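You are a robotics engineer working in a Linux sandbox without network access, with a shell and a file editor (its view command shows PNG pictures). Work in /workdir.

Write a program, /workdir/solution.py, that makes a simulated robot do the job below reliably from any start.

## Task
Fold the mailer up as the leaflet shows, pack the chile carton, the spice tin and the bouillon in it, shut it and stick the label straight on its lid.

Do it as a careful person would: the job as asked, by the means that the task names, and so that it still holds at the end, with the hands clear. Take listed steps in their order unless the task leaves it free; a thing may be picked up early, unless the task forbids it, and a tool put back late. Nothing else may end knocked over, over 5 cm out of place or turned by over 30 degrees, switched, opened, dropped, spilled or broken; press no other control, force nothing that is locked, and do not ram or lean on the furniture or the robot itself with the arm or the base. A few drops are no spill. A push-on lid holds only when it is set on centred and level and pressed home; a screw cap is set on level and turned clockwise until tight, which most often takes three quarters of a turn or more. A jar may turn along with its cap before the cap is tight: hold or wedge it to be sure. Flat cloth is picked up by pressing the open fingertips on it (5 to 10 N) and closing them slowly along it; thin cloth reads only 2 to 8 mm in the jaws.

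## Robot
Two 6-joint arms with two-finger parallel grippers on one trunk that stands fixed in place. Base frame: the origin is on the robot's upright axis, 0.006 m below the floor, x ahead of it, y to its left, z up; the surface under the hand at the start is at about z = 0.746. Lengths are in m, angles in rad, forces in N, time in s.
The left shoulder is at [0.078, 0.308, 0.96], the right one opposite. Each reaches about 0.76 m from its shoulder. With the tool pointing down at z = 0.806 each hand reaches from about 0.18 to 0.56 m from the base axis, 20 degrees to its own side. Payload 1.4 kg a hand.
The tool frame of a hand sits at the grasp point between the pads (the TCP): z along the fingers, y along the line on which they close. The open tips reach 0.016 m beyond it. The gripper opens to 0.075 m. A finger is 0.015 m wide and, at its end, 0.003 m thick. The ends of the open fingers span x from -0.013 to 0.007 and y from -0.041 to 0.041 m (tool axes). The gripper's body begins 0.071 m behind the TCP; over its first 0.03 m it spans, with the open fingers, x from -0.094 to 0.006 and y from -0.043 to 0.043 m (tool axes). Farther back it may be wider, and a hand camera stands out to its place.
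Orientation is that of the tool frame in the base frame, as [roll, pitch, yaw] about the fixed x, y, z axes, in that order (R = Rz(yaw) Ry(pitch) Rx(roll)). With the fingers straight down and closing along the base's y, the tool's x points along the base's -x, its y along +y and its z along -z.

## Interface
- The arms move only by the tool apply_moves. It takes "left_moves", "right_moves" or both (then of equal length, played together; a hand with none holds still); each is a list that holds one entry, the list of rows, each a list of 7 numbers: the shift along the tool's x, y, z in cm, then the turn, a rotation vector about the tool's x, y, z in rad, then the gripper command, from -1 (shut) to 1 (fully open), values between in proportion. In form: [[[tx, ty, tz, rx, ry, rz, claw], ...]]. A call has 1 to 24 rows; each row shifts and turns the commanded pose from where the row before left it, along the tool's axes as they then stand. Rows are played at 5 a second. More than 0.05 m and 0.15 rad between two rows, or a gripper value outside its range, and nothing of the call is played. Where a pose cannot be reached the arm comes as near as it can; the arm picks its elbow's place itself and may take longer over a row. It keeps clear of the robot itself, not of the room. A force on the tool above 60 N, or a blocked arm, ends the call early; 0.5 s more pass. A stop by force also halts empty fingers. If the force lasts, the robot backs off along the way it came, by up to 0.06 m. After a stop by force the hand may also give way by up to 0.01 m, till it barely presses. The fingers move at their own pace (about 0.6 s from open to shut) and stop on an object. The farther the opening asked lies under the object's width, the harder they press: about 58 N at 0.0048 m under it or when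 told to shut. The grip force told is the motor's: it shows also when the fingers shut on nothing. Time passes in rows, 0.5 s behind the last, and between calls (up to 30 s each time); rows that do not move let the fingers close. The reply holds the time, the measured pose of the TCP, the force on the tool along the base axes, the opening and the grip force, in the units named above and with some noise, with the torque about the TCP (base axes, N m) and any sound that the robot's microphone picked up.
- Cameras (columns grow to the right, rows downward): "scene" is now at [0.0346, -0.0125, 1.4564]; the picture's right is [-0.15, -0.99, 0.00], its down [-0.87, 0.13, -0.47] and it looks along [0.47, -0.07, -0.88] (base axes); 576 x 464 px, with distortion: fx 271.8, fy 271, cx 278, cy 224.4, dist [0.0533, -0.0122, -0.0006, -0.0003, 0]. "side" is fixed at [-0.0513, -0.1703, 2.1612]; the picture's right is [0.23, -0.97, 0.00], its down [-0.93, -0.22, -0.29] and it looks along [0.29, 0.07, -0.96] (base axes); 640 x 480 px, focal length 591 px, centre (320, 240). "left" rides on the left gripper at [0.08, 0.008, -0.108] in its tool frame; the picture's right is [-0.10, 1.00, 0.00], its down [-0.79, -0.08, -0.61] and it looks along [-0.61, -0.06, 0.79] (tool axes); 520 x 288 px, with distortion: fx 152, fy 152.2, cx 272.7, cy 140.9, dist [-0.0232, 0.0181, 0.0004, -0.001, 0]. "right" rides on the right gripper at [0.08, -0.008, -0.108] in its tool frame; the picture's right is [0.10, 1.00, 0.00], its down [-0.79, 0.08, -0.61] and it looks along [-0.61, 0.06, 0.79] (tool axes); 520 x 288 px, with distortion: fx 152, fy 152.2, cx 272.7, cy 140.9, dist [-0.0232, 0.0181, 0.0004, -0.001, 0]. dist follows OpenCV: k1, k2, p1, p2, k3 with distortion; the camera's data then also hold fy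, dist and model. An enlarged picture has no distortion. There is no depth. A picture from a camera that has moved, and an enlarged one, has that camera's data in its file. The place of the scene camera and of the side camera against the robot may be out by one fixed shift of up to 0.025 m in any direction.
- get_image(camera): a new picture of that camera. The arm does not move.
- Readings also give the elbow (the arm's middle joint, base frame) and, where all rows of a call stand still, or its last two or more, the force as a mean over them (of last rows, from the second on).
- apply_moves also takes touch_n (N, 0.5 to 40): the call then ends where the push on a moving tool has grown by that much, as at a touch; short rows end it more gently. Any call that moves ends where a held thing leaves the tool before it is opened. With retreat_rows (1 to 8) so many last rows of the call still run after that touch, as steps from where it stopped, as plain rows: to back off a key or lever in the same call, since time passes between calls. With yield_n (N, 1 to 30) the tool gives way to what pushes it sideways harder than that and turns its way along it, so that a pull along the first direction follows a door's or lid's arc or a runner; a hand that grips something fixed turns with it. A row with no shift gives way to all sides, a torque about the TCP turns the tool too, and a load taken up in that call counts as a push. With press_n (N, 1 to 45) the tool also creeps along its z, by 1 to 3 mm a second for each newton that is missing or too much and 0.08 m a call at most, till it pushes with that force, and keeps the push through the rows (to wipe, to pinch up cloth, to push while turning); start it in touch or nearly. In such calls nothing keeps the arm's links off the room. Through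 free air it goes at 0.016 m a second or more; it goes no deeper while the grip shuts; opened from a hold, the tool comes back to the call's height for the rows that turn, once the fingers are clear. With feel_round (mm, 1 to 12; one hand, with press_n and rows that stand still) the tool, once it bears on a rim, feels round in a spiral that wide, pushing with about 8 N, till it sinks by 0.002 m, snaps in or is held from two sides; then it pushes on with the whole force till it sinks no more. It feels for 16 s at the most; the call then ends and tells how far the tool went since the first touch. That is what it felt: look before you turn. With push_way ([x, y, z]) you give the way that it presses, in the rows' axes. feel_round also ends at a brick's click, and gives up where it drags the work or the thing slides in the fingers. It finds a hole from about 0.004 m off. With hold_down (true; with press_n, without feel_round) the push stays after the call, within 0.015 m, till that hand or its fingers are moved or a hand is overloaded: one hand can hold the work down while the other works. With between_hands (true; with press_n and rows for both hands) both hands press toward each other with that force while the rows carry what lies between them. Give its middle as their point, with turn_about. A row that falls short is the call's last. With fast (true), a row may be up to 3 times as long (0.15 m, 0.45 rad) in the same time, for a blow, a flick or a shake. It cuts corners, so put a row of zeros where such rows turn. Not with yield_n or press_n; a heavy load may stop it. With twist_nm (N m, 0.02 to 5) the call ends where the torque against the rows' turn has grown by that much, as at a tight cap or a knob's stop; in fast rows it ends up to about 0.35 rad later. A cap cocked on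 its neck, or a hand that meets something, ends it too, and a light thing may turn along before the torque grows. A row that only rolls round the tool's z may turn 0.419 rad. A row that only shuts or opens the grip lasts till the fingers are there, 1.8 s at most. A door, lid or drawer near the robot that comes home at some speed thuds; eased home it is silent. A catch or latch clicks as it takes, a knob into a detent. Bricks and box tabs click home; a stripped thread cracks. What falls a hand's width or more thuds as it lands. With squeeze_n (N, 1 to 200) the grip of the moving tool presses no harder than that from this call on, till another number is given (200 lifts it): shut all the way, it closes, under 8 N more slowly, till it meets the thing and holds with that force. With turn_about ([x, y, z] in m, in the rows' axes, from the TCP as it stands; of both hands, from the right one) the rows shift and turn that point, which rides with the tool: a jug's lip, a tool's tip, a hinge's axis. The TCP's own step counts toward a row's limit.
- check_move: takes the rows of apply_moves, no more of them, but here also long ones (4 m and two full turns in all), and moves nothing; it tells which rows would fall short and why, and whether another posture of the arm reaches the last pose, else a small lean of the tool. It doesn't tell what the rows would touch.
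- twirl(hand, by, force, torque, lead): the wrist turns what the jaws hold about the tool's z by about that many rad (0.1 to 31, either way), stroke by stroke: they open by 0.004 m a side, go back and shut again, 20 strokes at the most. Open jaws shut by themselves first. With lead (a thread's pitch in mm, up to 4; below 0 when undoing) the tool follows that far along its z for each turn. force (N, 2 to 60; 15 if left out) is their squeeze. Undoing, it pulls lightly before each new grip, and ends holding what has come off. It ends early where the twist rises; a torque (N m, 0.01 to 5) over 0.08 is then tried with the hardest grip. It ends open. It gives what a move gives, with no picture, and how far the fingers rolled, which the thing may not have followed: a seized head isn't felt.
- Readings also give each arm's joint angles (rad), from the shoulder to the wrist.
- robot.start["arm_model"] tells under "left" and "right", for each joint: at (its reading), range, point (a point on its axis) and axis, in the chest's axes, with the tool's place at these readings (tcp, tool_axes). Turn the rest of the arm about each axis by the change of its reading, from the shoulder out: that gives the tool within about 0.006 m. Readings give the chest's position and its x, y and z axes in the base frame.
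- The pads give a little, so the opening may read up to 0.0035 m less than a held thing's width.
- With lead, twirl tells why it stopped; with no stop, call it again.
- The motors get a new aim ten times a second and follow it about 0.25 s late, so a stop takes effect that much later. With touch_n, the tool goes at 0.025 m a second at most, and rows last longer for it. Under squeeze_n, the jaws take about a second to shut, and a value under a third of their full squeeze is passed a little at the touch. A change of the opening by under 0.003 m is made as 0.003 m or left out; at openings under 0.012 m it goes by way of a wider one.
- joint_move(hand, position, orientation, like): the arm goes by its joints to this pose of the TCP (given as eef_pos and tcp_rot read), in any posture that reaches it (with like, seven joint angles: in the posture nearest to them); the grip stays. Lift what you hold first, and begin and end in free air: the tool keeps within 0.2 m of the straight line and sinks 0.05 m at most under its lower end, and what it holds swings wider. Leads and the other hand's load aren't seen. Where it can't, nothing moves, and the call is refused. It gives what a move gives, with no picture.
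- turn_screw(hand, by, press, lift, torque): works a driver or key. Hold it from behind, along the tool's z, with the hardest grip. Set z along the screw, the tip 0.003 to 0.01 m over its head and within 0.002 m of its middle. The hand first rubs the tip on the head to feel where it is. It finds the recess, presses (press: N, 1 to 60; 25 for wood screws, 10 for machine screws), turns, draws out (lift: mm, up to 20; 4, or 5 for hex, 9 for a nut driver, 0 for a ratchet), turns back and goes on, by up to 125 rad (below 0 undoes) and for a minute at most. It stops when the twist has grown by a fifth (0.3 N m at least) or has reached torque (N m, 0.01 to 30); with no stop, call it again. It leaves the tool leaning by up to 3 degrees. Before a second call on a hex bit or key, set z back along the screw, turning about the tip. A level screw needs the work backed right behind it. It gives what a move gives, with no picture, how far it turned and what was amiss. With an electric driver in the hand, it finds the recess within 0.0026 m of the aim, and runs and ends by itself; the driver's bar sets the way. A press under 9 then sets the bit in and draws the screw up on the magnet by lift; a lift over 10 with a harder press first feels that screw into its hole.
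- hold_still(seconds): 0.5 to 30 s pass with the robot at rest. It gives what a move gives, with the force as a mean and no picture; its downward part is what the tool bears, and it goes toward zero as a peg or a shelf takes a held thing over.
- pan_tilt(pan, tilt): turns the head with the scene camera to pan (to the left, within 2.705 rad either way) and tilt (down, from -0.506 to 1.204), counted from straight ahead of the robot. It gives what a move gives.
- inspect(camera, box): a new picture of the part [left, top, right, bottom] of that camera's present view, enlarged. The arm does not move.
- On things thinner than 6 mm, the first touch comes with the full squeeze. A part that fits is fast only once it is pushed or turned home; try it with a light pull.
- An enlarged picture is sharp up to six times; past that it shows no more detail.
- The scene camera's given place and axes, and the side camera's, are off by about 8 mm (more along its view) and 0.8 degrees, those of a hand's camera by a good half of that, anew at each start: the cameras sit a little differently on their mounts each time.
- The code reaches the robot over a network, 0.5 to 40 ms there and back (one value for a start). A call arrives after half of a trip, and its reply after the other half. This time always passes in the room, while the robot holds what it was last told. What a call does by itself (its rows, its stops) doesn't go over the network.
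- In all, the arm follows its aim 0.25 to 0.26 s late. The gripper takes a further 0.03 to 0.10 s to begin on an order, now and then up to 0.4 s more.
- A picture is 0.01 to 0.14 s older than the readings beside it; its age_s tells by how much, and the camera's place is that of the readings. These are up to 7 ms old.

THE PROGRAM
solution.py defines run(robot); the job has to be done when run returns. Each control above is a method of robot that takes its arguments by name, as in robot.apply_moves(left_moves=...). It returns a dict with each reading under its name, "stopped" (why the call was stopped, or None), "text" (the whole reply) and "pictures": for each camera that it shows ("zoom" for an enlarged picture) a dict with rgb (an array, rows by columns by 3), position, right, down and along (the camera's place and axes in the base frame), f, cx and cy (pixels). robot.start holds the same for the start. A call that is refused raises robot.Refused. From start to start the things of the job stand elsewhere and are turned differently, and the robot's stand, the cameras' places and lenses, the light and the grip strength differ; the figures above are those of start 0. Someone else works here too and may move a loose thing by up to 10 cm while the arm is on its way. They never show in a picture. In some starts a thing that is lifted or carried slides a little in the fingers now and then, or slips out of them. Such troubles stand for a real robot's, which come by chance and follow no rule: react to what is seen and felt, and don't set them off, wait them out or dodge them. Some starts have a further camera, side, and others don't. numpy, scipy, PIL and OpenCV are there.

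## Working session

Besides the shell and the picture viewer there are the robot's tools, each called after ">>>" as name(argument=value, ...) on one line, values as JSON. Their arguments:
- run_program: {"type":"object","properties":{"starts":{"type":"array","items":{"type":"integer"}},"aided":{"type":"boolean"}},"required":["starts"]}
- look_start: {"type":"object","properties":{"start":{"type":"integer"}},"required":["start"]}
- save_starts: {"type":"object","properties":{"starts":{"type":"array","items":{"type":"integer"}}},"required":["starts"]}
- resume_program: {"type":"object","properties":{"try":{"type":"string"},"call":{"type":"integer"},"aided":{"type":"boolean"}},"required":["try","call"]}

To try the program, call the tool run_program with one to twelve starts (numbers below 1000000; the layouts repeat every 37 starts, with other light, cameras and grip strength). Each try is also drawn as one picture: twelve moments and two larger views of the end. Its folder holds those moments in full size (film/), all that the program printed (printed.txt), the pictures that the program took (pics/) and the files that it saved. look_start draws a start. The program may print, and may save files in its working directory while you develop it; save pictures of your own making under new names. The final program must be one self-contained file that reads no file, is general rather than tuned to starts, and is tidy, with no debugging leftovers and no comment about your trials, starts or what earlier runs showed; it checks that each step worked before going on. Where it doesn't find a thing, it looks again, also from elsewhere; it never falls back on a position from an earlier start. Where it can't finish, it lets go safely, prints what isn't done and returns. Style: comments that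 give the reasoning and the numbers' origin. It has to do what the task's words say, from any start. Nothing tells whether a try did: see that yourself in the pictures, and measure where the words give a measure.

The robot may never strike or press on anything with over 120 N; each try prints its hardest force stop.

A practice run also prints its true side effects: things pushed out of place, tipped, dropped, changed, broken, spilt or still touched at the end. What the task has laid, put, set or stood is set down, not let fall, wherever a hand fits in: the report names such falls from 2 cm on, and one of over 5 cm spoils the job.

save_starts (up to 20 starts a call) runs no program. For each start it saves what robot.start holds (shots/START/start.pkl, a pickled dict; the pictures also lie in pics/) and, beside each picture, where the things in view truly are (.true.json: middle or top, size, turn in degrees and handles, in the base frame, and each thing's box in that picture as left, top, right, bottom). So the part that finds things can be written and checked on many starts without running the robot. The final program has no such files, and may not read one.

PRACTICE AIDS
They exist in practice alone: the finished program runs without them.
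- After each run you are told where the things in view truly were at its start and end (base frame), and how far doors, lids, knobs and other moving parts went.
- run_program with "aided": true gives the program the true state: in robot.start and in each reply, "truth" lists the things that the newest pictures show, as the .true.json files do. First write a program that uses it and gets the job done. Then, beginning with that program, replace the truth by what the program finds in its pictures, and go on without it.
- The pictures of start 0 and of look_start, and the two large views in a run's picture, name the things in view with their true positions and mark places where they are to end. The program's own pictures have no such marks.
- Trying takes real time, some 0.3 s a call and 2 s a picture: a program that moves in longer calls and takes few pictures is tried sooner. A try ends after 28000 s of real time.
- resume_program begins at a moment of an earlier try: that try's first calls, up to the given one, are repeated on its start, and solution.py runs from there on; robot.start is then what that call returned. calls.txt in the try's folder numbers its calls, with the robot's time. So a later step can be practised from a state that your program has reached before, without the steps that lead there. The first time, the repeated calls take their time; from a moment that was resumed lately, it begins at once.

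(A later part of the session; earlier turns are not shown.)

```bash
cd /workdir && wc -l src/*.py && cat tmp/dry_all.txt | cut -c1-160 | head -60
```

```text
   131 src/10_kin.py
   239 src/15_arm.py
   142 src/20_see.py
   126 src/25_blank.py
    91 src/30_mailer.py
   181 src/35_plan.py
   186 src/40_eyes.py
   187 src/45_move.py
   199 src/47_job.py
    85 src/48_slide.py
   177 src/49_packs.py
   114 src/49_place.py
   414 src/50_fold.py
   144 src/60_lid.py
   115 src/65_label.py
    17 src/70_run.py
  2548 total
0 place 41,6,-88; aside c 61,40; aside s 47,37; slide -162,86 > 41,6,-88 4s
1 place 40,3,-88; aside s 38,36; slide -162,86 > 40,3,-88 3s
2 place 41,10,-88; aside c 52,42; slide -235,12 > 41,10,-88 3s
3 place 41,0,-88; aside s 52,30; slide -235,-12 > 41,0,-88 3s
4 place 41,-5,-88; aside c 52,26; aside s 38,27; slide -162,-86 > 41,-5,-88 3s
5 place 41,4,-88; aside s 50,34; slide -162,86 > 41,4,-88 3s
6 place 41,7,-88; aside c 55,39; slide -235,-12 > 41,7,-88 3s
7 place 41,-2,-88; aside s 46,30; slide -235,-12 > 41,-2,-88 3s
8 place 41,16,-88; aside c 51,46; aside s 37,48; slide -162,86 > 33,14,-89; slide -235,-12 > 41,16,-88 6s
9 place 41,6,-88; aside c 35,38; slide -162,86 > 41,6,-88 3s
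10 place 41,1,-88; aside c 34,32; aside s 62,35; FAIL that is out of reach @making_room/bring/slide_blank/move_both 9s
11 place 40,0,-88; slide -162,86 > 40,0,-88 2s
12 place 38,18,-88; aside c 34,58; aside s 49,55; FAIL no two opposite edges are within reach @making_room/bring/slide_blank 18s
13 place 41,0,-88; aside c 34,30; aside s 56,30; slide -235,-12 > 41,0,-88 3s
14 place 41,4,-88; aside c 43,37; slide -162,86 > 41,4,-88 3s
15 place 41,6,-88; slide -130,125 > 43,11,-59; slide -162,-86 > 41,6,-88 15s
16 place 40,7,-88; aside s 61,40; slide -235,-12 > 40,7,-88 5s
17 place 42,7,-88; aside s 51,38; slide -235,-12 > 42,7,-88 6s
18 place 41,10,-88; aside c 54,43; aside s 40,42; slide -235,-12 > 41,10,-88 8s
19 place 41,9,-88; SHOVE; aside c 66,29; aside c 60,44; aside s 45,40; slide -162,86 > 41,9,-88 7s
20 place 41,9,-88; aside b 54,-17; slide -162,86 > 41,9,-88 4s
21 place 41,0,-88; FAIL there is no free place for the chile carton @making_room/bring/clear/set_aside 7s
22 place 41,12,-82; slide -235,-12 > 41,12,-82 2s
23 place 41,0,-88; aside c 56,34; slide -235,-12 > 41,0,-88 6s
24 place 42,1,-88; aside c 54,30; slide -235,-12 > 42,1,-88 4s
25 place 41,18,-88; aside c 53,47; slide -162,86 > 37,17,-83; slide -235,-12 > 41,18,-88 6s
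26 place 41,3,-88; aside c 56,34; aside s 34,32; slide -162,86 > 41,3,-88 7s
27 place 40,6,-88; aside c 41,39; slide -162,86 > 40,6,-88 3s
28 place 42,10,-88; aside c 32,40; aside s 26,50; slide -162,86 > 42,10,-88 6s
29 place 41,12,-88; aside c 54,43; slide -235,12 > 41,12,-88 5s
30 place 41,1,-88; aside c 36,35; slide -162,86 > 41,1,-88 3s
31 place 41,4,-88; aside s 36,35; slide -235,-12 > 41,4,-88 4s
32 place 41,0,-88; SHOVE; aside c 57,12; aside c 54,30; slide -146,205 > 29,-1,-97; slide -162,86 > 41,0,-88 10s
33 place 42,24,-76; aside c 27,59; FAIL there is no free place for the spice tin @making_room/bring/clear/set_aside 11s
34 place 41,9,-88; aside s 40,42; FAIL no two opposite edges are within reach @making_room/bring/slide_blank 14s
35 place 41,-6,-88; aside s 34,25; slide -235,12 > 41,-6,-88 3s
36 place 41,9,-88; aside s 36,41; slide -235,-12 > 41,9,-88 3s
```

```bash
cd /workdir && cat src/50_fold.py
```

```text
# ------------------------------------------------------- folding up the tray

# A crease springs back to about 0.58 of the angle at which it was held for some seconds. So each is folded to
# about 150 degrees to rest at 90. The steps below give mm and degrees in the mailer's frame, and forces in N.

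class Fold(Manoeuvre):
    """A manoeuvre that is to leave some creases at these angles; the first of them at no less than `least`."""

    def __init__(self, arm, make, touch, leaves, least, play=Job.move, **free):
        super().__init__(arm, make, touch, **free)
        self.leaves, self.least, self.play, self.crease = leaves, least, play, next(iter(leaves))
        self.tries = 0
        self.secure = lambda: True      # what else has to hold


def swaying(**leans):
    """Settings for a hand's lean at the start of a manoeuvre and at its end."""
    return leans | {"last_" + name: value for name, value in leans.items()}


def swayed(arm, leans, share):
    share = np.clip(share, 0, 1)
    return leaning(arm, *((1 - share) * leans[name] + share * leans["last_" + name] for name in ("out", "back", "spin")))


def moved(steps, shift):
    return [Step(shifted(step.pose, shift), step.push, step.opening, step.rows, step.folds) for step in steps]


def pressing(x, y, force):
    """A way to hold the mailer: pressed on the table, where that is clear of the other hand's steps."""
    def hold(job, arm, beside):
        def make(x, y, out, back, spin):
            above, near, on = (job.mailer.hand((x, y, z), leaning(arm, out, back, spin)) for z in (30, 10, 3))
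            return [Step(above, opening=0), Step(near, rows=2), Step(on, rows=3), Step(on, counter - force * EZ)]

        # The table's friction alone takes only about 9 N, so the hold also pulls against half of the other hand's push.
        pushes = np.array([NO_PUSH] + [step.push for step in beside if step.push is not None])
        counter = (pushes.max(0) + pushes.min(0)) * (-0.5, -0.5, 0)
        *steps, last = job.steps_for(Manoeuvre(arm, make, x=x, y=y, out=(30, 0, 42), back=(15, -15, 35), spin=(0, -90, 130)), beside)
        job.reach(arm, steps[0])
        job.move(arm, steps[1:], rest=0)
        if arm.pose[2, 3] > arm.goal[2, 3] + 0.012:
            raise Trouble("something is in the holding hand's way")
        # The robot calls a press that needs too great a lead "blocked" and lets off: then press less.
        for less in (0, 5, 10):
            if not job.hands.move({arm: Step(last.pose, last.push + less * EZ, rows=4)}):
                break

    return hold


def fold_in_turn(job, hold, *folds):
    """Make some folds with one hand while the other holds the mailer."""
    mailer, arm = job.mailer, folds[0].arm

    def left_to_do():
        return [fold for fold in folds if mailer.angles[fold.crease] < fold.least or not fold.secure()]

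    def attempt():
        making_room(job)
        todo, before, steps = left_to_do(), dict(mailer.angles), []
        for fold in todo:
            steps += job.steps_for(fold)
            mailer.angles |= fold.leaves
        mailer.angles = before
        job.steadying = job.other(arm)
        hold(job, job.steadying, steps)
        job.look_if_still()
        for fold in todo:
            first, *steps = job.steps_for(fold)
            job.reach(arm, first)
            fold.tries += 1
            fold.play(job, arm, steps)
            mailer.angles |= fold.leaves
            job.park(arm)
            if fold is not todo[-1]:
                job.look(fold.leaves)
            if fold in left_to_do():
                break

    insist(job, "fold the " + " and the ".join(fold.crease for fold in folds), lambda: not left_to_do(), attempt,
           [name for fold in folds for name in fold.leaves], tries=5 + len(folds))


def prise(job, arm, edge, lift, tries):
    """The tip is blunt and cannot wedge under flat card. So it lifts the edge by friction, by `lift` mm, and eases off:
    the crease's own friction then keeps the edge a good mm off the table, which is enough for the tip.
    Tells how far the table and the edge were felt to be from where they were expected."""
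    def go(*steps, rest=0):
        job.move(arm, moved(steps, felt), rest=rest)
        return (arm.pose - arm.goal)[:3, 3]

    felt, inward, rise = np.zeros(3), job.mailer.way(edge.inward), -1
    felt += (go(edge.step(-3 - tries, 8), edge.step(-2 - tries, -2, (0, -1)), rest=2) - 2 * MM) * EZ
    go(edge.step(0, rise, (3.5, 0)), rest=2)
    top = arm.pose[2, 3] + lift * MM
    while rise < lift + 8 and (short := (top - arm.pose[2, 3]) / MM) > 0.5:      # the joints stick, so go by the readings
        rise += max(short, 1.2)
        lag = go(edge.step(0, rise, (3.5, 0), rows=2))
    felt += np.clip(lag @ inward - 2 * MM, -4 * MM, 2 * MM) * inward
    go(edge.step(0, rise, rows=8), edge.step(-4.5, rise, rows=4), edge.step(-3.5, -2, (0, -1)), edge.step(0, -2, (5, -1)))
    return felt


def front_wall_lift(job, arm):
    def edge_at(x):
        return Edge(job.mailer, (arm.sign * x, -129.4), EY, arm.sign * EX, fork=38, ramp=9)

    def make(x, ramp, lean):
        def behind(angle, force=5.8, radius=None):
            # As the wall rises the tip also draws toward the crease, and so works its way under.
            run, rise = polar(radius or np.interp(angle, (0, 10, 60), (62, 61, 50)), angle)
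            return edge_at(x).step(63 - run, rise, polar(force, np.interp(angle, (0, 25, 60, 150), (-5, 32, 25, -60))),
                                   np.interp(angle, (60, 100), (ramp, 10)), np.interp(angle, (25, 100), (0, lean)),
                                   folds={"front wall": angle})

        now = job.mailer.angles["front wall"]
        first = edge_at(x).step(-6, 30) if now < 5 else moved([behind(max(now - 20, 0), 0, 75)], 0.02 * EZ)[0]
        pushes = [behind(angle) for angle in (0, 10, 25, 40, 55, 70, 90, 110, 128) if angle > now - 25]
        # Past 145 degrees the ears would buckle.
        return [first, *pushes, *behind(144).held(15), behind(115, 3), behind(90, 0), behind(57, 0)]

    def play(job, arm, steps):
        if job.mailer.angles["front wall"] < 5:
            steps = moved(steps, prise(job, arm, edge_at(fold.settings["x"]), (3.4, 2.7, 2)[fold.tries % 3], fold.tries))
            job.push_along(arm, steps[:3])
            del steps[:3]
        job.move(arm, steps)

    fold = Fold(arm, make, {"front wall": 40}, {"front wall": 83, "left front ear": -5, "right front ear": -5}, 76, play,
                x=(26, 24, 40), ramp=(22, 12, 24), lean=(25, 0, 35))
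    return fold


def by_front_wall(job, arm, beside):
    """A way to hold the mailer once its front wall is up; this also sets that wall upright."""
    def make(x, lean):
        above, on = (on_front_wall(job.mailer, arm, x, lean, radius) for radius in (85, 36))
        return [Step(above, opening=0.03), Step(on), Step(on_front_wall(job.mailer, arm, x, lean, 36, 90), -15 * EZ, 0.003)]

    above, on, down = job.steps_for(Manoeuvre(arm, make, {"front wall": 50, "lid": 0}, x=(25, 0, 65), lean=(20, 0, 38)), beside)
    job.reach(arm, above)
    job.move(arm, [on], rest=0)
    job.grip(arm, 35)
    job.move(arm, [Step(shifted(down.pose, (arm.pose - on.pose)[:3, 3]), down.push, rows=3)])
    job.mailer.angles["front wall"] = 90


def tipped(pose, degrees):
    """A pose of the blank with its left side raised about its right edge; below 0, the other way round."""
    edge = np.sign(degrees) * 0.2 * EX
    return pose @ frame(pos=edge) @ frame(turn(EY, degrees * DEG)) @ frame(pos=-edge)


def blank_tipping(job, place):
    """Lift the blank's left side by its front wall, draw it to a place and set it down."""
    mailer = job.mailer

    def make(x, lean):
        def at(pose, **more):
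            return on_front_wall(Mailer(pose, mailer.angles), job.right, x, lean, **more)

        return [Step(at(mailer.pose, radius=85), opening=0.04), Step(at(mailer.pose), rows=3),
                Step(at(tipped(mailer.pose, 13)), opening=0, rows=5), Step(at(tipped(place, 13))),
                Step(at(place, angle=80), rows=6), Step(at(place, angle=80), opening=0.04, rows=3), Step(at(place, radius=85, angle=80))]

    return Manoeuvre(job.right, make, {"front wall": 40}, x=(30, 25, 60), lean=(15, 0, 35))


def on_lower_finger(mailer, y, ahead, back=14, load=0, out=0, slope=0):
    """The open left hand with the lid on its lower finger, at some angle of the back wall. That finger's inner face is level:
    the loose blank would slide off a finger's back."""
    folds = {"back wall": back, "lid": 10 * load}
    lid = mailer.folded(folds)["lid"]
    at = carry(lid, np.array([-70 - ahead / 4, y, -2]) * MM) / MM - (*polar(out, ahead), 0)
    rot = pointing((*polar(1, ahead), -slope), (0, -1, (14 - back) / 200 + slope * (0.3 + np.sin(ahead * DEG))))
    return Step(mailer.hand(at, rot, (6, 37, 0)), mailer.way(2.5 * load * lid[:3, 2]), 0.074, 2, folds if load else None)


def start_back_wall(job):
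    """The back wall has no free edge, so it is raised by the lid. To let a left finger in under that, past the weak
    crease of the wing, the right hand tips the blank up; then it changes over to holding the floor."""
    def lifting(y, ahead):
        return [on_lower_finger(mailer, y, ahead, *at) for at in ((14,), (25, 0.7), (38, 1), (52, 1), (64, 1), (64, 1), (48, 0.5), (24,), (20, 0, 100))]

    def entering(ahead, slope):
        """The hand goes in sloping, which keeps its camera over the raised side of the blank."""
        return [on_lower_finger(Mailer(flat, mailer.angles), lift.settings["y"], ahead, back, 0, out, slope) for back, out in ((17, 100), (8, 12))]

    mailer, left, right = job.mailer, job.left, job.right
    making_room(job)
    tipping = job.steps_for(blank_tipping(job, job.work_place))
    job.reach(right, tipping[0])
    job.look_if_still()
    job.move(right, tipping[1:2])
    job.grip(right, 30)
    job.steadying, lag = right, right.pose - right.goal
    job.move(right, tipping[2:4])
    mailer.pose = flat = shifted(job.work_place, (right.pose - right.goal - lag)[:3, 3] * (1, 1, 0))
    lift = Manoeuvre(left, lifting, {"left lid wing": 90, "lid": 90}, y=(220, 200, 225), ahead=(10, 0, 40))
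    level, *later = job.steps_for(lift)
    try:
        mailer.pose = tipped(flat, 13)
        near, under = job.steps_for(Manoeuvre(left, entering, lift.touch, ahead=(lift.settings["ahead"], 0, 40), slope=(0.55, 0.1, 0.55)))
        job.reach(left, near)
    finally:
        mailer.pose = flat
    job.move(left, [under], rest=0)
    job.move_both({right: tipping[4:], left: [level] * 3})
    right.holding, mailer.angles["back wall"] = False, 14
    pressing((0, -40, 50), (10, -15, 30), 22)(job, right, later)
    job.look()
    job.move(left, lift.steps())
    mailer.angles["back wall"] = 27


def under_lid(mailer, back, ahead, down, load=1.0, out=0):
    """The left fingers under the lid, with the back wall at some angle. They are level, so as to spare the wing's weak crease."""
    folds = {"back wall": back, "lid": load * np.interp(back, (0, 31, 70, 125), (0, 10, 10, 4)), "left lid wing": 25 * load * (back < 60)}
    lid = mailer.folded(folds)["lid"]
    x, depth = np.interp(back, (12, 25, 50), (-108, -80, -70)), np.interp(back, (12, 50), (10, 5))
    y = np.interp(back, (70, 125), (205, 135))      # at last by its crease, or it would bend down on the front wall
    at = carry(lid, np.array([x, y, -depth]) * MM) / MM
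    push = mailer.way(350 / (y - 66.5) * load * min(1, back / 31) * lid[:3, 2])
    rot = pointing((*polar(1, ahead), -np.interp(back, (12, 25, 40, 80, 125), (0.3, 0.05, 0, 0.1, down))), -EY)
    return Step(mailer.hand(at - (*polar(out, ahead), 0), rot), push, 0, folds=folds)


def back_wall_push(job):
    def make(ahead, last_ahead, down):
        def at(back, **more):
            return under_lid(job.mailer, back, np.interp(back, (50, 110), (ahead, last_ahead)), down, **more)

        now = job.mailer.angles["back wall"]
        steps = moved([at(now - 7, load=0, out=out) for out in (100, 0)], 0)
        steps += [at(back, load=min((back - now) / 35, 1)) for back in (55, 70, 85, 100, 115, 130) if back > now]
        return steps + at(148).held(15) + [at(120, load=0.7), at(105, load=0.4), at(90, load=0.2), at(73, load=0), at(73, load=0, out=100)]

    return Fold(job.left, make, {"left lid wing": 120, "lid": 40}, {"back wall": 83, "lid": 0, "left back ear": -5, "right back ear": -5},
                76, ahead=(10, 0, 35), last_ahead=(-10, -25, 15), down=(0.5, 0.2, 0.9))


def ear_push(job, arm, end):
    """Push an ear round with the shut fingers; `end` is -1 at the front wall and 1 at the back wall.
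    The push is low and far out: higher up it would tip the wall, till the ear's corner locked on the card below."""
    mailer, name = job.mailer, f"{arm.side} {'front' if end < 0 else 'back'} ear"

    def make(**leans):
        def behind(angle, force=0.0, up=0):
            ear = mailer.folded({name: angle})[name]
            at = carry(ear, np.array([arm.sign * 151, end * 88, -6]) * MM) / MM
            return Step(mailer.hand(at + up * EZ, swayed(arm, leans, angle / 155)), mailer.way(force * ear[:3, 2]), 0,
                        folds={name: max(angle, now)})

        now = mailer.angles[name]
        *pushes, last = (behind(angle, 1.4) for angle in np.linspace(now, 157, 7))
        return [behind(now - 25, up=55), behind(now - 25), *pushes, *last.held(4), behind(118), behind(76), behind(76, up=55)]

    return Fold(arm, make, {f"{arm.side} front ear": 60, f"{arm.side} back ear": 60, name: 3}, {name: 90}, 72,
                **swaying(out=(20, 0, 55), back=(10, -25, 35), spin=(0, -90, 130)))


def back_wall_nudge(job, arm):
    """Folding the ears has drawn the back wall outward, which lifts them too high for the side walls to close over
    them. A folded crease stays where it is put within some degrees, so a nudge at the top sets it upright again."""
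    mailer = job.mailer

    def make(x, out, back, spin):
        def behind(angle, load=0, up=0):
            folds = {"back wall": max(angle, now), "lid": 14 * load, "tuck flap": 4 * load}
            at = carry(mailer.folded(folds | {"back wall": angle})["tuck flap"], np.array([arm.sign * x, 298, -6]) * MM) / MM
            return Step(mailer.hand(at + up * EZ, leaning(arm, out, back, spin)), mailer.way(-0.55 * load * EY), 0, 2, folds)

        now = mailer.angles["back wall"]
        clear = min(now, 85) - 5
        return [behind(clear, up=35), behind(clear), *behind(93 + 3 * fold.tries, 1).held(1), behind(clear), behind(clear, up=35)]

    def play(job, arm, steps):
        job.move(arm, steps)
        fold.least -= 3     # what a nudge cannot give has to do

    fold = Fold(arm, make, {"tuck flap": 35}, {"back wall": 87}, 86, play, x=(72, 40, 74), out=(40, 0, 70), back=(10, -15, 40), spin=(0, -90, 130))
    return fold


def side_folds(arm, outer, rolled):
    return {arm.side + " outer wall": outer, arm.side + " wall top": rolled / 2, arm.side + " inner wall": rolled / 2}


def on_inner_wall(outer, rolled, along):
    """Where (mm out and up) a point on the inner wall's back is, so far from its crease, and the wall's heading."""
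    heading = outer + rolled
    return (103.3, 0) + np.sum([polar(63, outer), polar(6.9, outer + rolled / 2), polar(along, heading),
                                polar(2.5, heading - 90)], axis=0), heading


def side_lift(job, arm):
    """Raise a side's outer wall, with the inner wall as its handle. The hand that holds the front wall
    tips the blank a little, to let the fingers in under the edge."""
    def make(y, ramp, lean):
        def under(outer, load=1.0, up=0):
            rolled = 0.8 * load * min(outer, 36)
            (x, z), heading = on_inner_wall(outer, rolled, 45)
            return edge.step(233 - x, z + up, polar(2.2 * load * min(outer / 31, 1), 90 - heading), np.clip(105 - heading, 10, ramp),
                             np.interp(outer, (0, 60), (0, lean)), 1, side_folds(arm, outer, rolled))

        edge = Edge(job.mailer, (arm.sign * 234.7, y), -arm.sign * EX, -EY, 0, ramp)
        return [edge.step(-16, 45), edge.step(-14, 22), edge.step(14, 22), *map(under, (22, 40, 58, 75)),
                *under(90).held(3), under(72, 0.6), under(54, 0.2), under(54, 0.2, 45)]

    def play(job, arm, steps):
        holder, pose = job.other(arm), job.mailer.pose
        down, up = Step(holder.goal, holder.push, rows=4), tipped(pose, -7 * arm.sign) @ inverse(pose) @ holder.goal
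        job.move_both({holder: [Step(down.pose, NO_PUSH, rows=3), Step(up, rows=4), Step(up)], arm: steps[:1] * 3})
        job.move(arm, steps[1:2])
        job.move_both({holder: [down], arm: steps[2:3]})
        job.move(arm, steps[3:])

    return Fold(arm, make, {arm.side + " inner wall": 60}, side_folds(arm, 54, 8), 30, play, y=(-3, -25, 10), ramp=(45, 28, 45), lean=(18, 0, 35))


def side_roll(job, arm):
    """Roll an inner wall over the ears with the inner finger; the outer one comes down behind the outer wall."""
    mailer = job.mailer

    def make(y, back):
        def finger(x, z, out, opening, which):
            rot = leaning(arm, out, back)
            return mailer.hand((arm.sign * x, y, z), rot, (0, np.sign(rot[0, 1]) * arm.sign * which * opening / 2, 0))

        def over(outer, rolled, load=1.0, off=0):
            (x, z), heading = on_inner_wall(outer, rolled, np.interp(rolled, (110, 156), (46, 56)))
            x, z = np.add((x, z), polar(off, heading - 90))
            opening = min(np.interp(heading, (100, 150), (30, 72)), np.interp(heading, (180, 215), (122 if fresh else 107, 107)) - x * (heading > 140))
            # At last the outer finger takes the sideways part of the push.
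            sideways, upward = polar(load * np.interp(rolled, (0, 40, 180), (0, 2.5, 3.5)), heading + 90)
            return Step(finger(x, z, np.interp(heading, (100, 180, 240), (30, 15, 3)), opening, -1),
                        mailer.way((arm.sign * min(sideways, 0), 0, upward)), opening * MM, 2, side_folds(arm, outer, rolled))

        def behind(outer):
            x, z = np.add((103.3, 0), polar(54, outer - 3))
            return Step(finger(x, z, 42, 56, 1), NO_PUSH, 0.056, 2, side_folds(arm, outer, rolled))

        outer, top, inner = (mailer.angles[name] for name in side_folds(arm, 0, 0))
        rolled = top + inner
        fresh = rolled < 45
        if fresh:
            steps = [over(outer, rolled, 0, 20), over(outer, rolled, 0, 3), over((outer + 90) / 2, rolled + 15, 0.7)]
        else:       # it has sprung open again, and would now run into the ears if the outer wall were not set up first
            steps = [behind(angle) for angle in np.linspace(outer - 12, 92, 4)]
        steps += [over(90, angle) for angle in np.linspace(max(rolled, 30), 156, 8)]
        return steps + [Step(finger(100, z, 0, 0, 0), -force * EZ, 0.03, 3, side_folds(arm, 90, 180)) for z, force in ((12, 0), (12, 24), (90, 0))]

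    # Unless the tabs are in their slots, the outer wall springs back to about 50 degrees.
    touch = dict.fromkeys([*side_folds(arm, 0, 0), arm.side + " front ear", arm.side + " back ear"], 80)
    fold, clicks = Fold(arm, make, touch, side_folds(arm, 90, 180), 80, y=(-5, -30, 10), back=(15, 0, 30)), job.hands.clicks + 2
    fold.play = lambda job, arm, steps: roll_and_lock(job, arm, steps, clicks)
    fold.secure = lambda: job.hands.clicks >= clicks or fold.tries >= 3
    return fold


def roll_and_lock(job, arm, steps, clicks):
    """`clicks` is how many will have been heard once both tabs are home."""
    def squeeze(step, force):
        if job.hands.move({arm: step}, rest=5, squeeze_n=force):     # the robot may take the layers' snapping together for a loss
            job.hands.move({arm: step}, rest=5)

    *rolling, low, pressed, high = steps
    arm.holding = True
    job.move(arm, rolling[:-4], rest=0)
    job.move(arm, rolling[-4:], rest=0, touch_n=35)
    if arm.pose[2, 3] > arm.goal[2, 3] + 0.03:
        raise Trouble("the inner wall has caught on an ear")
    # The tabs jam on the floor 20 mm short of their slots. Pulling up and rocking the hand lifts them along.
    for out in (6, -4, 9, -6, 12, -6, 12):
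        squeeze(Step(frame(turn(job.mailer.way(EY), arm.sign * out * DEG) @ low.pose[:3, :3], low.pose[:3, 3]), 11 * EZ, 0, 3), 200)
        if arm.width < 0.0112:      # three layers of card
            # The inner wall gets the most of a downward push just as the loosening grip begins to slip.
            for force in (200, 30, 22, 16, 12, 9):
                if job.hands.clicks < clicks:
                    squeeze(Step(pressed.pose, pressed.push, rows=3), force)
            break
    job.move(arm, [Step(low.pose, NO_PUSH, rows=5), *(Step(step.pose, opening=arm.width + 0.02, rows=3) for step in (low, high))])
    arm.holding = False


def front_wall(job):
    making_room(job)
    arm = job.left if job.mailer.pose[1, 3] > 0.02 else job.right
    # The hold is in line with the push, or that would turn the blank.
    fold_in_turn(job, pressing((arm.sign * 20, *sorted((0, arm.sign * 30))), (10, -10, 28), 28), front_wall_lift(job, arm))


def back_wall(job):
    insist(job, "lift the back wall", lambda: job.mailer.angles["back wall"] > 22, lambda: start_back_wall(job), ["back wall", "left lid wing"])
    fold_in_turn(job, pressing((138, 125, 160), (0, -30, 30), 30), back_wall_push(job))


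def ears(job):
    for arm in (job.right, job.left):
        fold_in_turn(job, pressing((0, -60, 60), (0, -35, 35), 20), *(ear_push(job, arm, end) for end in (-1, 1)))


def sides(job):
    for arm in (job.right, job.left):
        fold_in_turn(job, by_front_wall, side_lift(job, arm), back_wall_nudge(job, arm), side_roll(job, arm))
        locked = side_folds(arm, 90, 180) | {f"{arm.side} {end} ear": 90 for end in ("front", "back")}
        job.mailer.angles |= locked
        job.covered |= set(locked)
    job.mailer.angles |= {"front wall": 90, "back wall": 90}
    job.covered |= {"front wall", "back wall"}
```

```bash
cd /workdir && cat lg lq sm | head -60; W=170 ./lq 1 270 330
```

```text
#!/bin/bash
# ./lg start from to : log lines of the newest run of that start between two call numbers
d=$(ls -d runs/*start$1 | tail -1); awk -v a=$2 -v b=${3:-9999} '{for(i=1;i<=2;i++) if($i ~ /^[0-9]+$/){n=$i;break}} n>=a && n<=b' $d/log.txt | cut -c1-${W:-150}
#!/bin/bash
# as lg, without empty travels and the packs
W=400 ./lg "$@" | sed 's/ \(CAR\|TIN\|BOU\)[-0-9,\/]*//g' | grep -v "travel |\s*$" | cut -c1-${W:-150}
#!/bin/bash
# ./sm [run]: one summary paragraph for each start of the newest run
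r=${1:-$(ls -d runs/* | tail -1 | sed 's/runs.//;s/_.*//')}
for d in runs/${r}_*; do echo "## $d: $(grep "^==\|^>>\|^FAIL\|^place\|^easiest\|strain\|^!!" $d/log.txt | sed 's/^== \([a-z_]*\) call \([0-9]*\).*/[\1 \2]/;s/While trying to //;s/the commanded pose is now the measured one//;s/travel strain/T/' | cut -c1-${W:-130} | uniq | tr '\n' ';' | cut -c1-${N:-1500})"; done
273 recheck bouillon None True 0.99 err 0,1,0/-0
274 recheck chile carton None True 0.97 err 0,1,0/0
275 recheck label feeder None True 0.98 err 4,6,-4/-0
276 recheck spice tin None True 0.93 err 2,0,0/0
plan l by_front_wall x=65 lean=38 | Lfe:6 tuck:8 (3s)
278 by_front_wall l-65,-74,35 e-3,-7,-5 f1,-1,1 | MAI410,14,745/-88/0
279 by_front_wall l-65,-74,35 e0,-1,-3 f0,0,1 w2.5/33 | MAI408,13,745/-88/0 F77 lid0.8
280 by_front_wall l-65,-68,33 e-1,-2,-1 f-3,-2,18 w2.5/33 | F91
284 play l-70,-66,50 e-2,-3,-2 f1,2,-1 w2.5/33 r249,-3,22 e-1,0,2 f1,0,1 | MAI405,17,761/-88/7 F86 Lo4
285 play r221,-3,22 e-1,-1,-1 f1,3,-1 | MAI406,17,761/-87/7
286 play l-65,-66,33 e-10,-6,-1 f-9,-3,21 w2.5/33 r206,-3,54 e-2,-3,3 f3,2,-1 | MAI402,23,744/-87/0 F92 Lo0.8 Ro22 Rt8 Ri8
288 play r171,-3,139 e-4,2,7 f-1,0,-1 | Rbe92 Ro48 Rt1.3 Ri1.4
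291 look 0.99 0.9,1.8/-0.1 Rbe92-5
294 play r74,154,250 e-4,-2,5 f1,-6,-1 | MAI402,22,744/-87/0 B84 tuck1.5
295 attempt travel | MAI402,21,744/-87/0
297 look 0.98 0.0,1.6/-0.4 Rbe92-5 Ro48-2 Ri3+3
298 attempt travel | Rbe86
299 roll_and_lock r86,-7,66 e-3,-5,1 f2,-2,2 | Rbe91 Ro90 Rt65 Ri18
300 roll_and_lock r89,-7,13 e-2,-1,6 f2,-2,4 | Rt69 Ri82
301 squeeze r100,-7,12 e4,2,8 f-5,2,-7 w9.0/55 | MAI404,18,746/-87/1 Rfe90 Ri112
302 squeeze r100,-7,12 e5,-6,-2 f4,-3,26 w8.6/54 | MAI404,18,744/-87/0
303 squeeze r100,-7,12 e5,-7,-3 f4,-3,26 w8.6/34 |
304 squeeze r100,-7,12 e6,-8,-3 f3,-1,27 w8.6/22 |
305 squeeze r100,-7,12 e6,-8,-3 f3,-1,26 w9.0/17 |
306 squeeze r100,-7,12 e5,-7,-4 f2,0,25 w9.4/13 |
307 squeeze r100,-7,12 e5,-7,-6 f2,1,23 w9.4/12 |
308 roll_and_lock r100,-7,90 e-3,0,6 f0,0,-1 | MAI405,18,745/-87/0 Rbe86 Ro51 Rt40 Ri66
310 insist l-57,-61,118 e3,5,3 f0,0,-2 | MAI405,18,744/-87/0 F86
315 recheck bouillon None True 0.99 err 0,1,0/-0
316 recheck chile carton None True 0.97 err 0,1,0/0
317 recheck label feeder None True 0.99 err 4,6,-4/-0
318 recheck spice tin None True 0.92 err 2,0,0/-0
320 by_front_wall l-25,-70,36 e-5,-9,-4 f0,0,2 |
321 by_front_wall l-25,-70,36 e1,-3,-2 f0,0,1 w2.5/33 | MAI402,17,745/-87/0
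322 by_front_wall l-24,-69,34 e-2,-1,-2 f-2,-2,17 w2.5/34 | F90
324 look 0.98 0.4,1.8/0.0
325 attempt travel | Ro58 Rt43 Ri68
326 roll_and_lock r81,-6,34 e1,-6,-1 f1,-2,2 | MAI403,17,745/-87/0 Ro85 Rt46 Ri86
327 roll_and_lock r89,-6,13 e0,-6,0 f-1,0,1 | Rbe89 Ro88 Rt53 Ri102
328 squeeze r100,-6,12 e1,-3,2 f-6,2,-11 w9.0/54 | MAI403,17,746/-87/2 Rt61 Ri118
329 squeeze r100,-6,12 e1,-9,-4 f2,-2,23 w8.3/54 | MAI403,17,744/-87/0 Rt65 Ri115
330 squeeze r100,-6,12 e1,-10,-5 f2,-1,23 w8.6/33 |
```

```bash
cd /workdir && for s in 1 4 13 9; do echo "## 072 $s"; grep -A9 "roll_and_lock r8[0-9],.*,6[0-9] " runs/072_start$s/log.txt | sed 's/ \(CAR\|TIN\|BOU\)[-0-9,\/]*//g' | head -9 | cut -c1-150; done; for s in 5 7 0 11; do echo "## 079 $s"; grep -A9 "roll_and_lock r8[0-9],.*,6[0-9] " runs/079_start$s/log.txt | sed 's/ \(CAR\|TIN\|BOU\)[-0-9,\/]*//g' | head -9 | cut -c1-150; done
```

```text
## 072 1
334 roll_and_lock r86,-3,66 e-1,-4,-4 f1,-1,3 | MAI408,11,745/-88/0 Rbe91 Ro90 Rt74 Ri13
335 roll_and_lock r89,-3,13 e-1,1,2 f1,-2,5 | MAI408,11,744/-88/0 Rt98 Ri55
336 squeeze r100,-3,12 e-4,8,10 f0,1,-6 w15.1/51 | MAI410,14,748/-86/2 Lo1.1 Rfe90 Rt74 Ri99
337 squeeze r100,-3,12 e-4,11,17 f5,-4,-3 w8.6/54 | MAI412,15,751/-85/3 Lo3.0 Rt70 Ri110
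338 squeeze r100,-3,12 e1,-4,-1 f0,0,20 w8.6/54 | MAI409,13,744/-87/0 Lo0.8
339 squeeze r100,-3,12 e1,-4,-1 f0,0,21 w8.6/33 |
340 squeeze r100,-3,12 e1,-4,-1 f1,0,21 w8.6/22 |
341 squeeze r100,-3,12 e1,-4,-1 f0,1,20 w9.0/17 |
342 squeeze r100,-3,12 e1,-5,-2 f0,2,18 w9.4/12 | Rt78 Ri102
## 072 4
340 roll_and_lock r86,-3,66 e-2,-2,-3 f2,0,2 | Ro90 Rt73 Ri13
341 roll_and_lock r89,-3,13 e-2,3,2 f2,-3,5 | MAI409,-42,737/-90/0 Rt99 Ri54
342 squeeze r100,-3,12 e-4,7,6 f-2,1,-7 w11.8/56 | MAI410,-41,738/-89/1 Rt70 Ri106
343 squeeze r100,-3,12 e-3,9,8 f7,-3,-5 w8.9/59 | MAI412,-40,739/-88/2 Ri109
344 squeeze r100,-3,12 e0,-2,1 f-3,6,21 w8.5/60 | MAI410,-40,737/-89/1 Ri112
345 squeeze r100,-3,12 e0,-2,0 f-2,5,19 w8.7/31 | MAI410,-40,737/-89/0
346 squeeze r100,-3,12 e0,-2,0 f-1,3,19 w8.9/24 |
347 squeeze r100,-3,12 e0,-2,0 f-1,2,19 w8.9/18 |
348 squeeze r100,-3,12 e0,-2,0 f-1,3,19 w9.2/13 |
## 072 13
376 roll_and_lock r86,-4,66 e-3,0,2 f1,-1,2 | Ro90 Rt67 Ri13
377 roll_and_lock r89,-4,13 e-2,3,7 f1,-2,5 | Rt98 Ri52
378 squeeze r100,-4,12 e-4,10,13 f0,1,-6 w13.9/48 | MAI411,11,754/-85/1 Rt73 Ri101
379 squeeze r100,-4,12 e-3,12,17 f5,-3,-3 w8.7/51 | MAI413,12,755/-85/2 Lo1.6 Ri108
380 squeeze r100,-4,12 e0,-2,2 f-2,3,21 w8.7/51 | MAI410,10,751/-86/0
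381 squeeze r100,-4,12 e0,-2,1 f-2,2,20 w8.7/32 |
382 squeeze r100,-4,12 e0,-2,1 f-1,2,20 w9.0/21 |
383 squeeze r100,-4,12 e0,-2,1 f-1,2,20 w9.0/16 |
384 squeeze r100,-4,12 e0,-2,1 f-1,1,20 w9.0/16 |
## 072 9
317 roll_and_lock r86,-18,66 e-2,-1,-4 f2,-2,2 | Ro90 Rt74 Ri13
318 roll_and_lock r89,-18,13 e-1,2,3 f3,-3,4 w34.3/2 | MAI420,61,742/-92/0 Rt98 Ri56
319 squeeze r100,-18,12 e-2,3,6 f-7,4,-6 w9.4/54 | MAI420,61,744/-92/2 Rt70 Ri111
320 squeeze r100,-18,12 e3,0,-1 f2,-2,27 w8.4/52 | MAI420,61,742/-92/0 Rt75 Ri106
321 squeeze r100,-18,12 e3,-1,-1 f2,-2,27 w8.6/33 |
!! 322 squeeze heard: click, click
322 squeeze r100,-18,12 e2,0,-1 f2,-2,27 w8.9/23 | Rt80 Ri100
323 roll_and_lock r100,-18,90 e0,2,0 f0,0,-1 |
324 attempt travel | B88
## 079 5
391 roll_and_lock r86,-10,66 e1,-3,-3 f2,-2,2 | Ro90 Rt66 Ri20
392 roll_and_lock r89,-10,13 e-1,0,1 f1,-3,3 | Rt72 Ri82
393 squeeze r100,-10,12 e4,3,4 f-6,3,-9 w9.2/52 | MAI410,32,745/-85/1 Rfe90 Rt70 Ri110
394 squeeze r100,-10,12 e9,-6,-6 f2,-3,25 w8.4/51 | MAI410,32,744/-85/0 Rt74 Ri106
395 squeeze r100,-10,12 e9,-6,-6 f1,-2,25 w8.6/32 |
396 squeeze r100,-10,12 e9,-6,-6 f1,-3,25 w8.8/21 |
397 squeeze r100,-10,12 e9,-6,-6 f1,-3,25 w9.0/16 |
398 squeeze r100,-10,12 e9,-6,-6 f1,-2,25 w9.2/12 | Rt79 Ri102
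!! 399 squeeze heard: click, click
## 079 7
342 roll_and_lock r86,-7,66 e1,-2,-3 f0,-2,4 | Ro90 Rt66 Ri22
343 roll_and_lock r89,-7,13 e0,1,-1 f1,-2,2 | MAI408,-11,733/-89/0 Rt71 Ri84
344 squeeze r100,-7,12 e6,4,2 f-4,3,-10 w9.0/56 | MAI410,-16,734/-89/1 Rfe90 Ri111
345 squeeze r100,-7,12 e7,-4,-8 f3,-3,25 w8.5/55 | MAI410,-16,733/-89/0 Ri108
346 squeeze r100,-7,12 e7,-5,-8 f3,-3,25 w8.8/30 |
347 squeeze r100,-7,12 e7,-5,-8 f2,-2,26 w8.8/23 |
348 squeeze r100,-7,12 e8,-6,-8 f2,-1,25 w9.0/17 | Rt74
349 squeeze r100,-7,12 e8,-6,-8 f1,-1,25 w9.2/12 | Rt78 Ri102
!! 350 squeeze heard: click, click
## 079 0
346 roll_and_lock r86,-5,66 e-2,-1,-3 f1,-2,4 | Rbe90 Ro90 Rt66 Ri20
347 roll_and_lock r89,-5,13 e-1,3,2 f2,-1,3 | Ri89
348 squeeze r100,-5,12 e-1,5,3 f-7,4,-8 w9.0/59 | MAI399,58,749/-90/1 Ri114
349 squeeze r100,-5,12 e6,-2,-5 f3,-3,25 w8.4/58 | MAI399,58,748/-90/0
350 squeeze r100,-5,12 e6,-2,-5 f2,-2,26 w8.6/31 |
351 squeeze r100,-5,12 e6,-3,-5 f2,-2,25 w8.8/24 |
352 squeeze r100,-5,12 e6,-2,-5 f2,-2,25 w8.8/18 |
353 squeeze r100,-5,12 e6,-2,-8 f2,-1,23 w9.2/13 |
354 squeeze r100,-5,12 e6,-1,-9 f1,0,22 w9.0/13 |
## 079 11
278 roll_and_lock r86,-5,66 e-2,-4,-1 f1,-3,3 | Rbe93 Ro90 Rt64 Ri20
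279 roll_and_lock r89,-5,13 e-1,-2,0 f0,-2,3 | MAI402,10,747/-85/0 Rfe93 Rbe89 Rt73 Ri83
280 squeeze r100,-5,12 e6,6,4 f-4,2,-9 w9.0/53 | MAI408,5,750/-85/2 Rfe90 Rt69 Ri111
281 squeeze r100,-5,12 e8,-3,-5 f2,0,24 w8.6/53 | MAI407,4,747/-85/0
282 squeeze r100,-5,12 e8,-3,-5 f1,0,23 w8.6/33 |
283 squeeze r100,-5,12 e8,-4,-11 f0,1,20 w9.0/22 | Rt72 Ri109
284 squeeze r100,-5,12 e8,-4,-11 f1,2,19 w9.0/16 |
285 squeeze r100,-5,12 e8,-3,-11 f1,1,19 w9.0/12 |
286 squeeze r100,-5,12 e8,-3,-11 f0,1,19 w9.0/11 |
```

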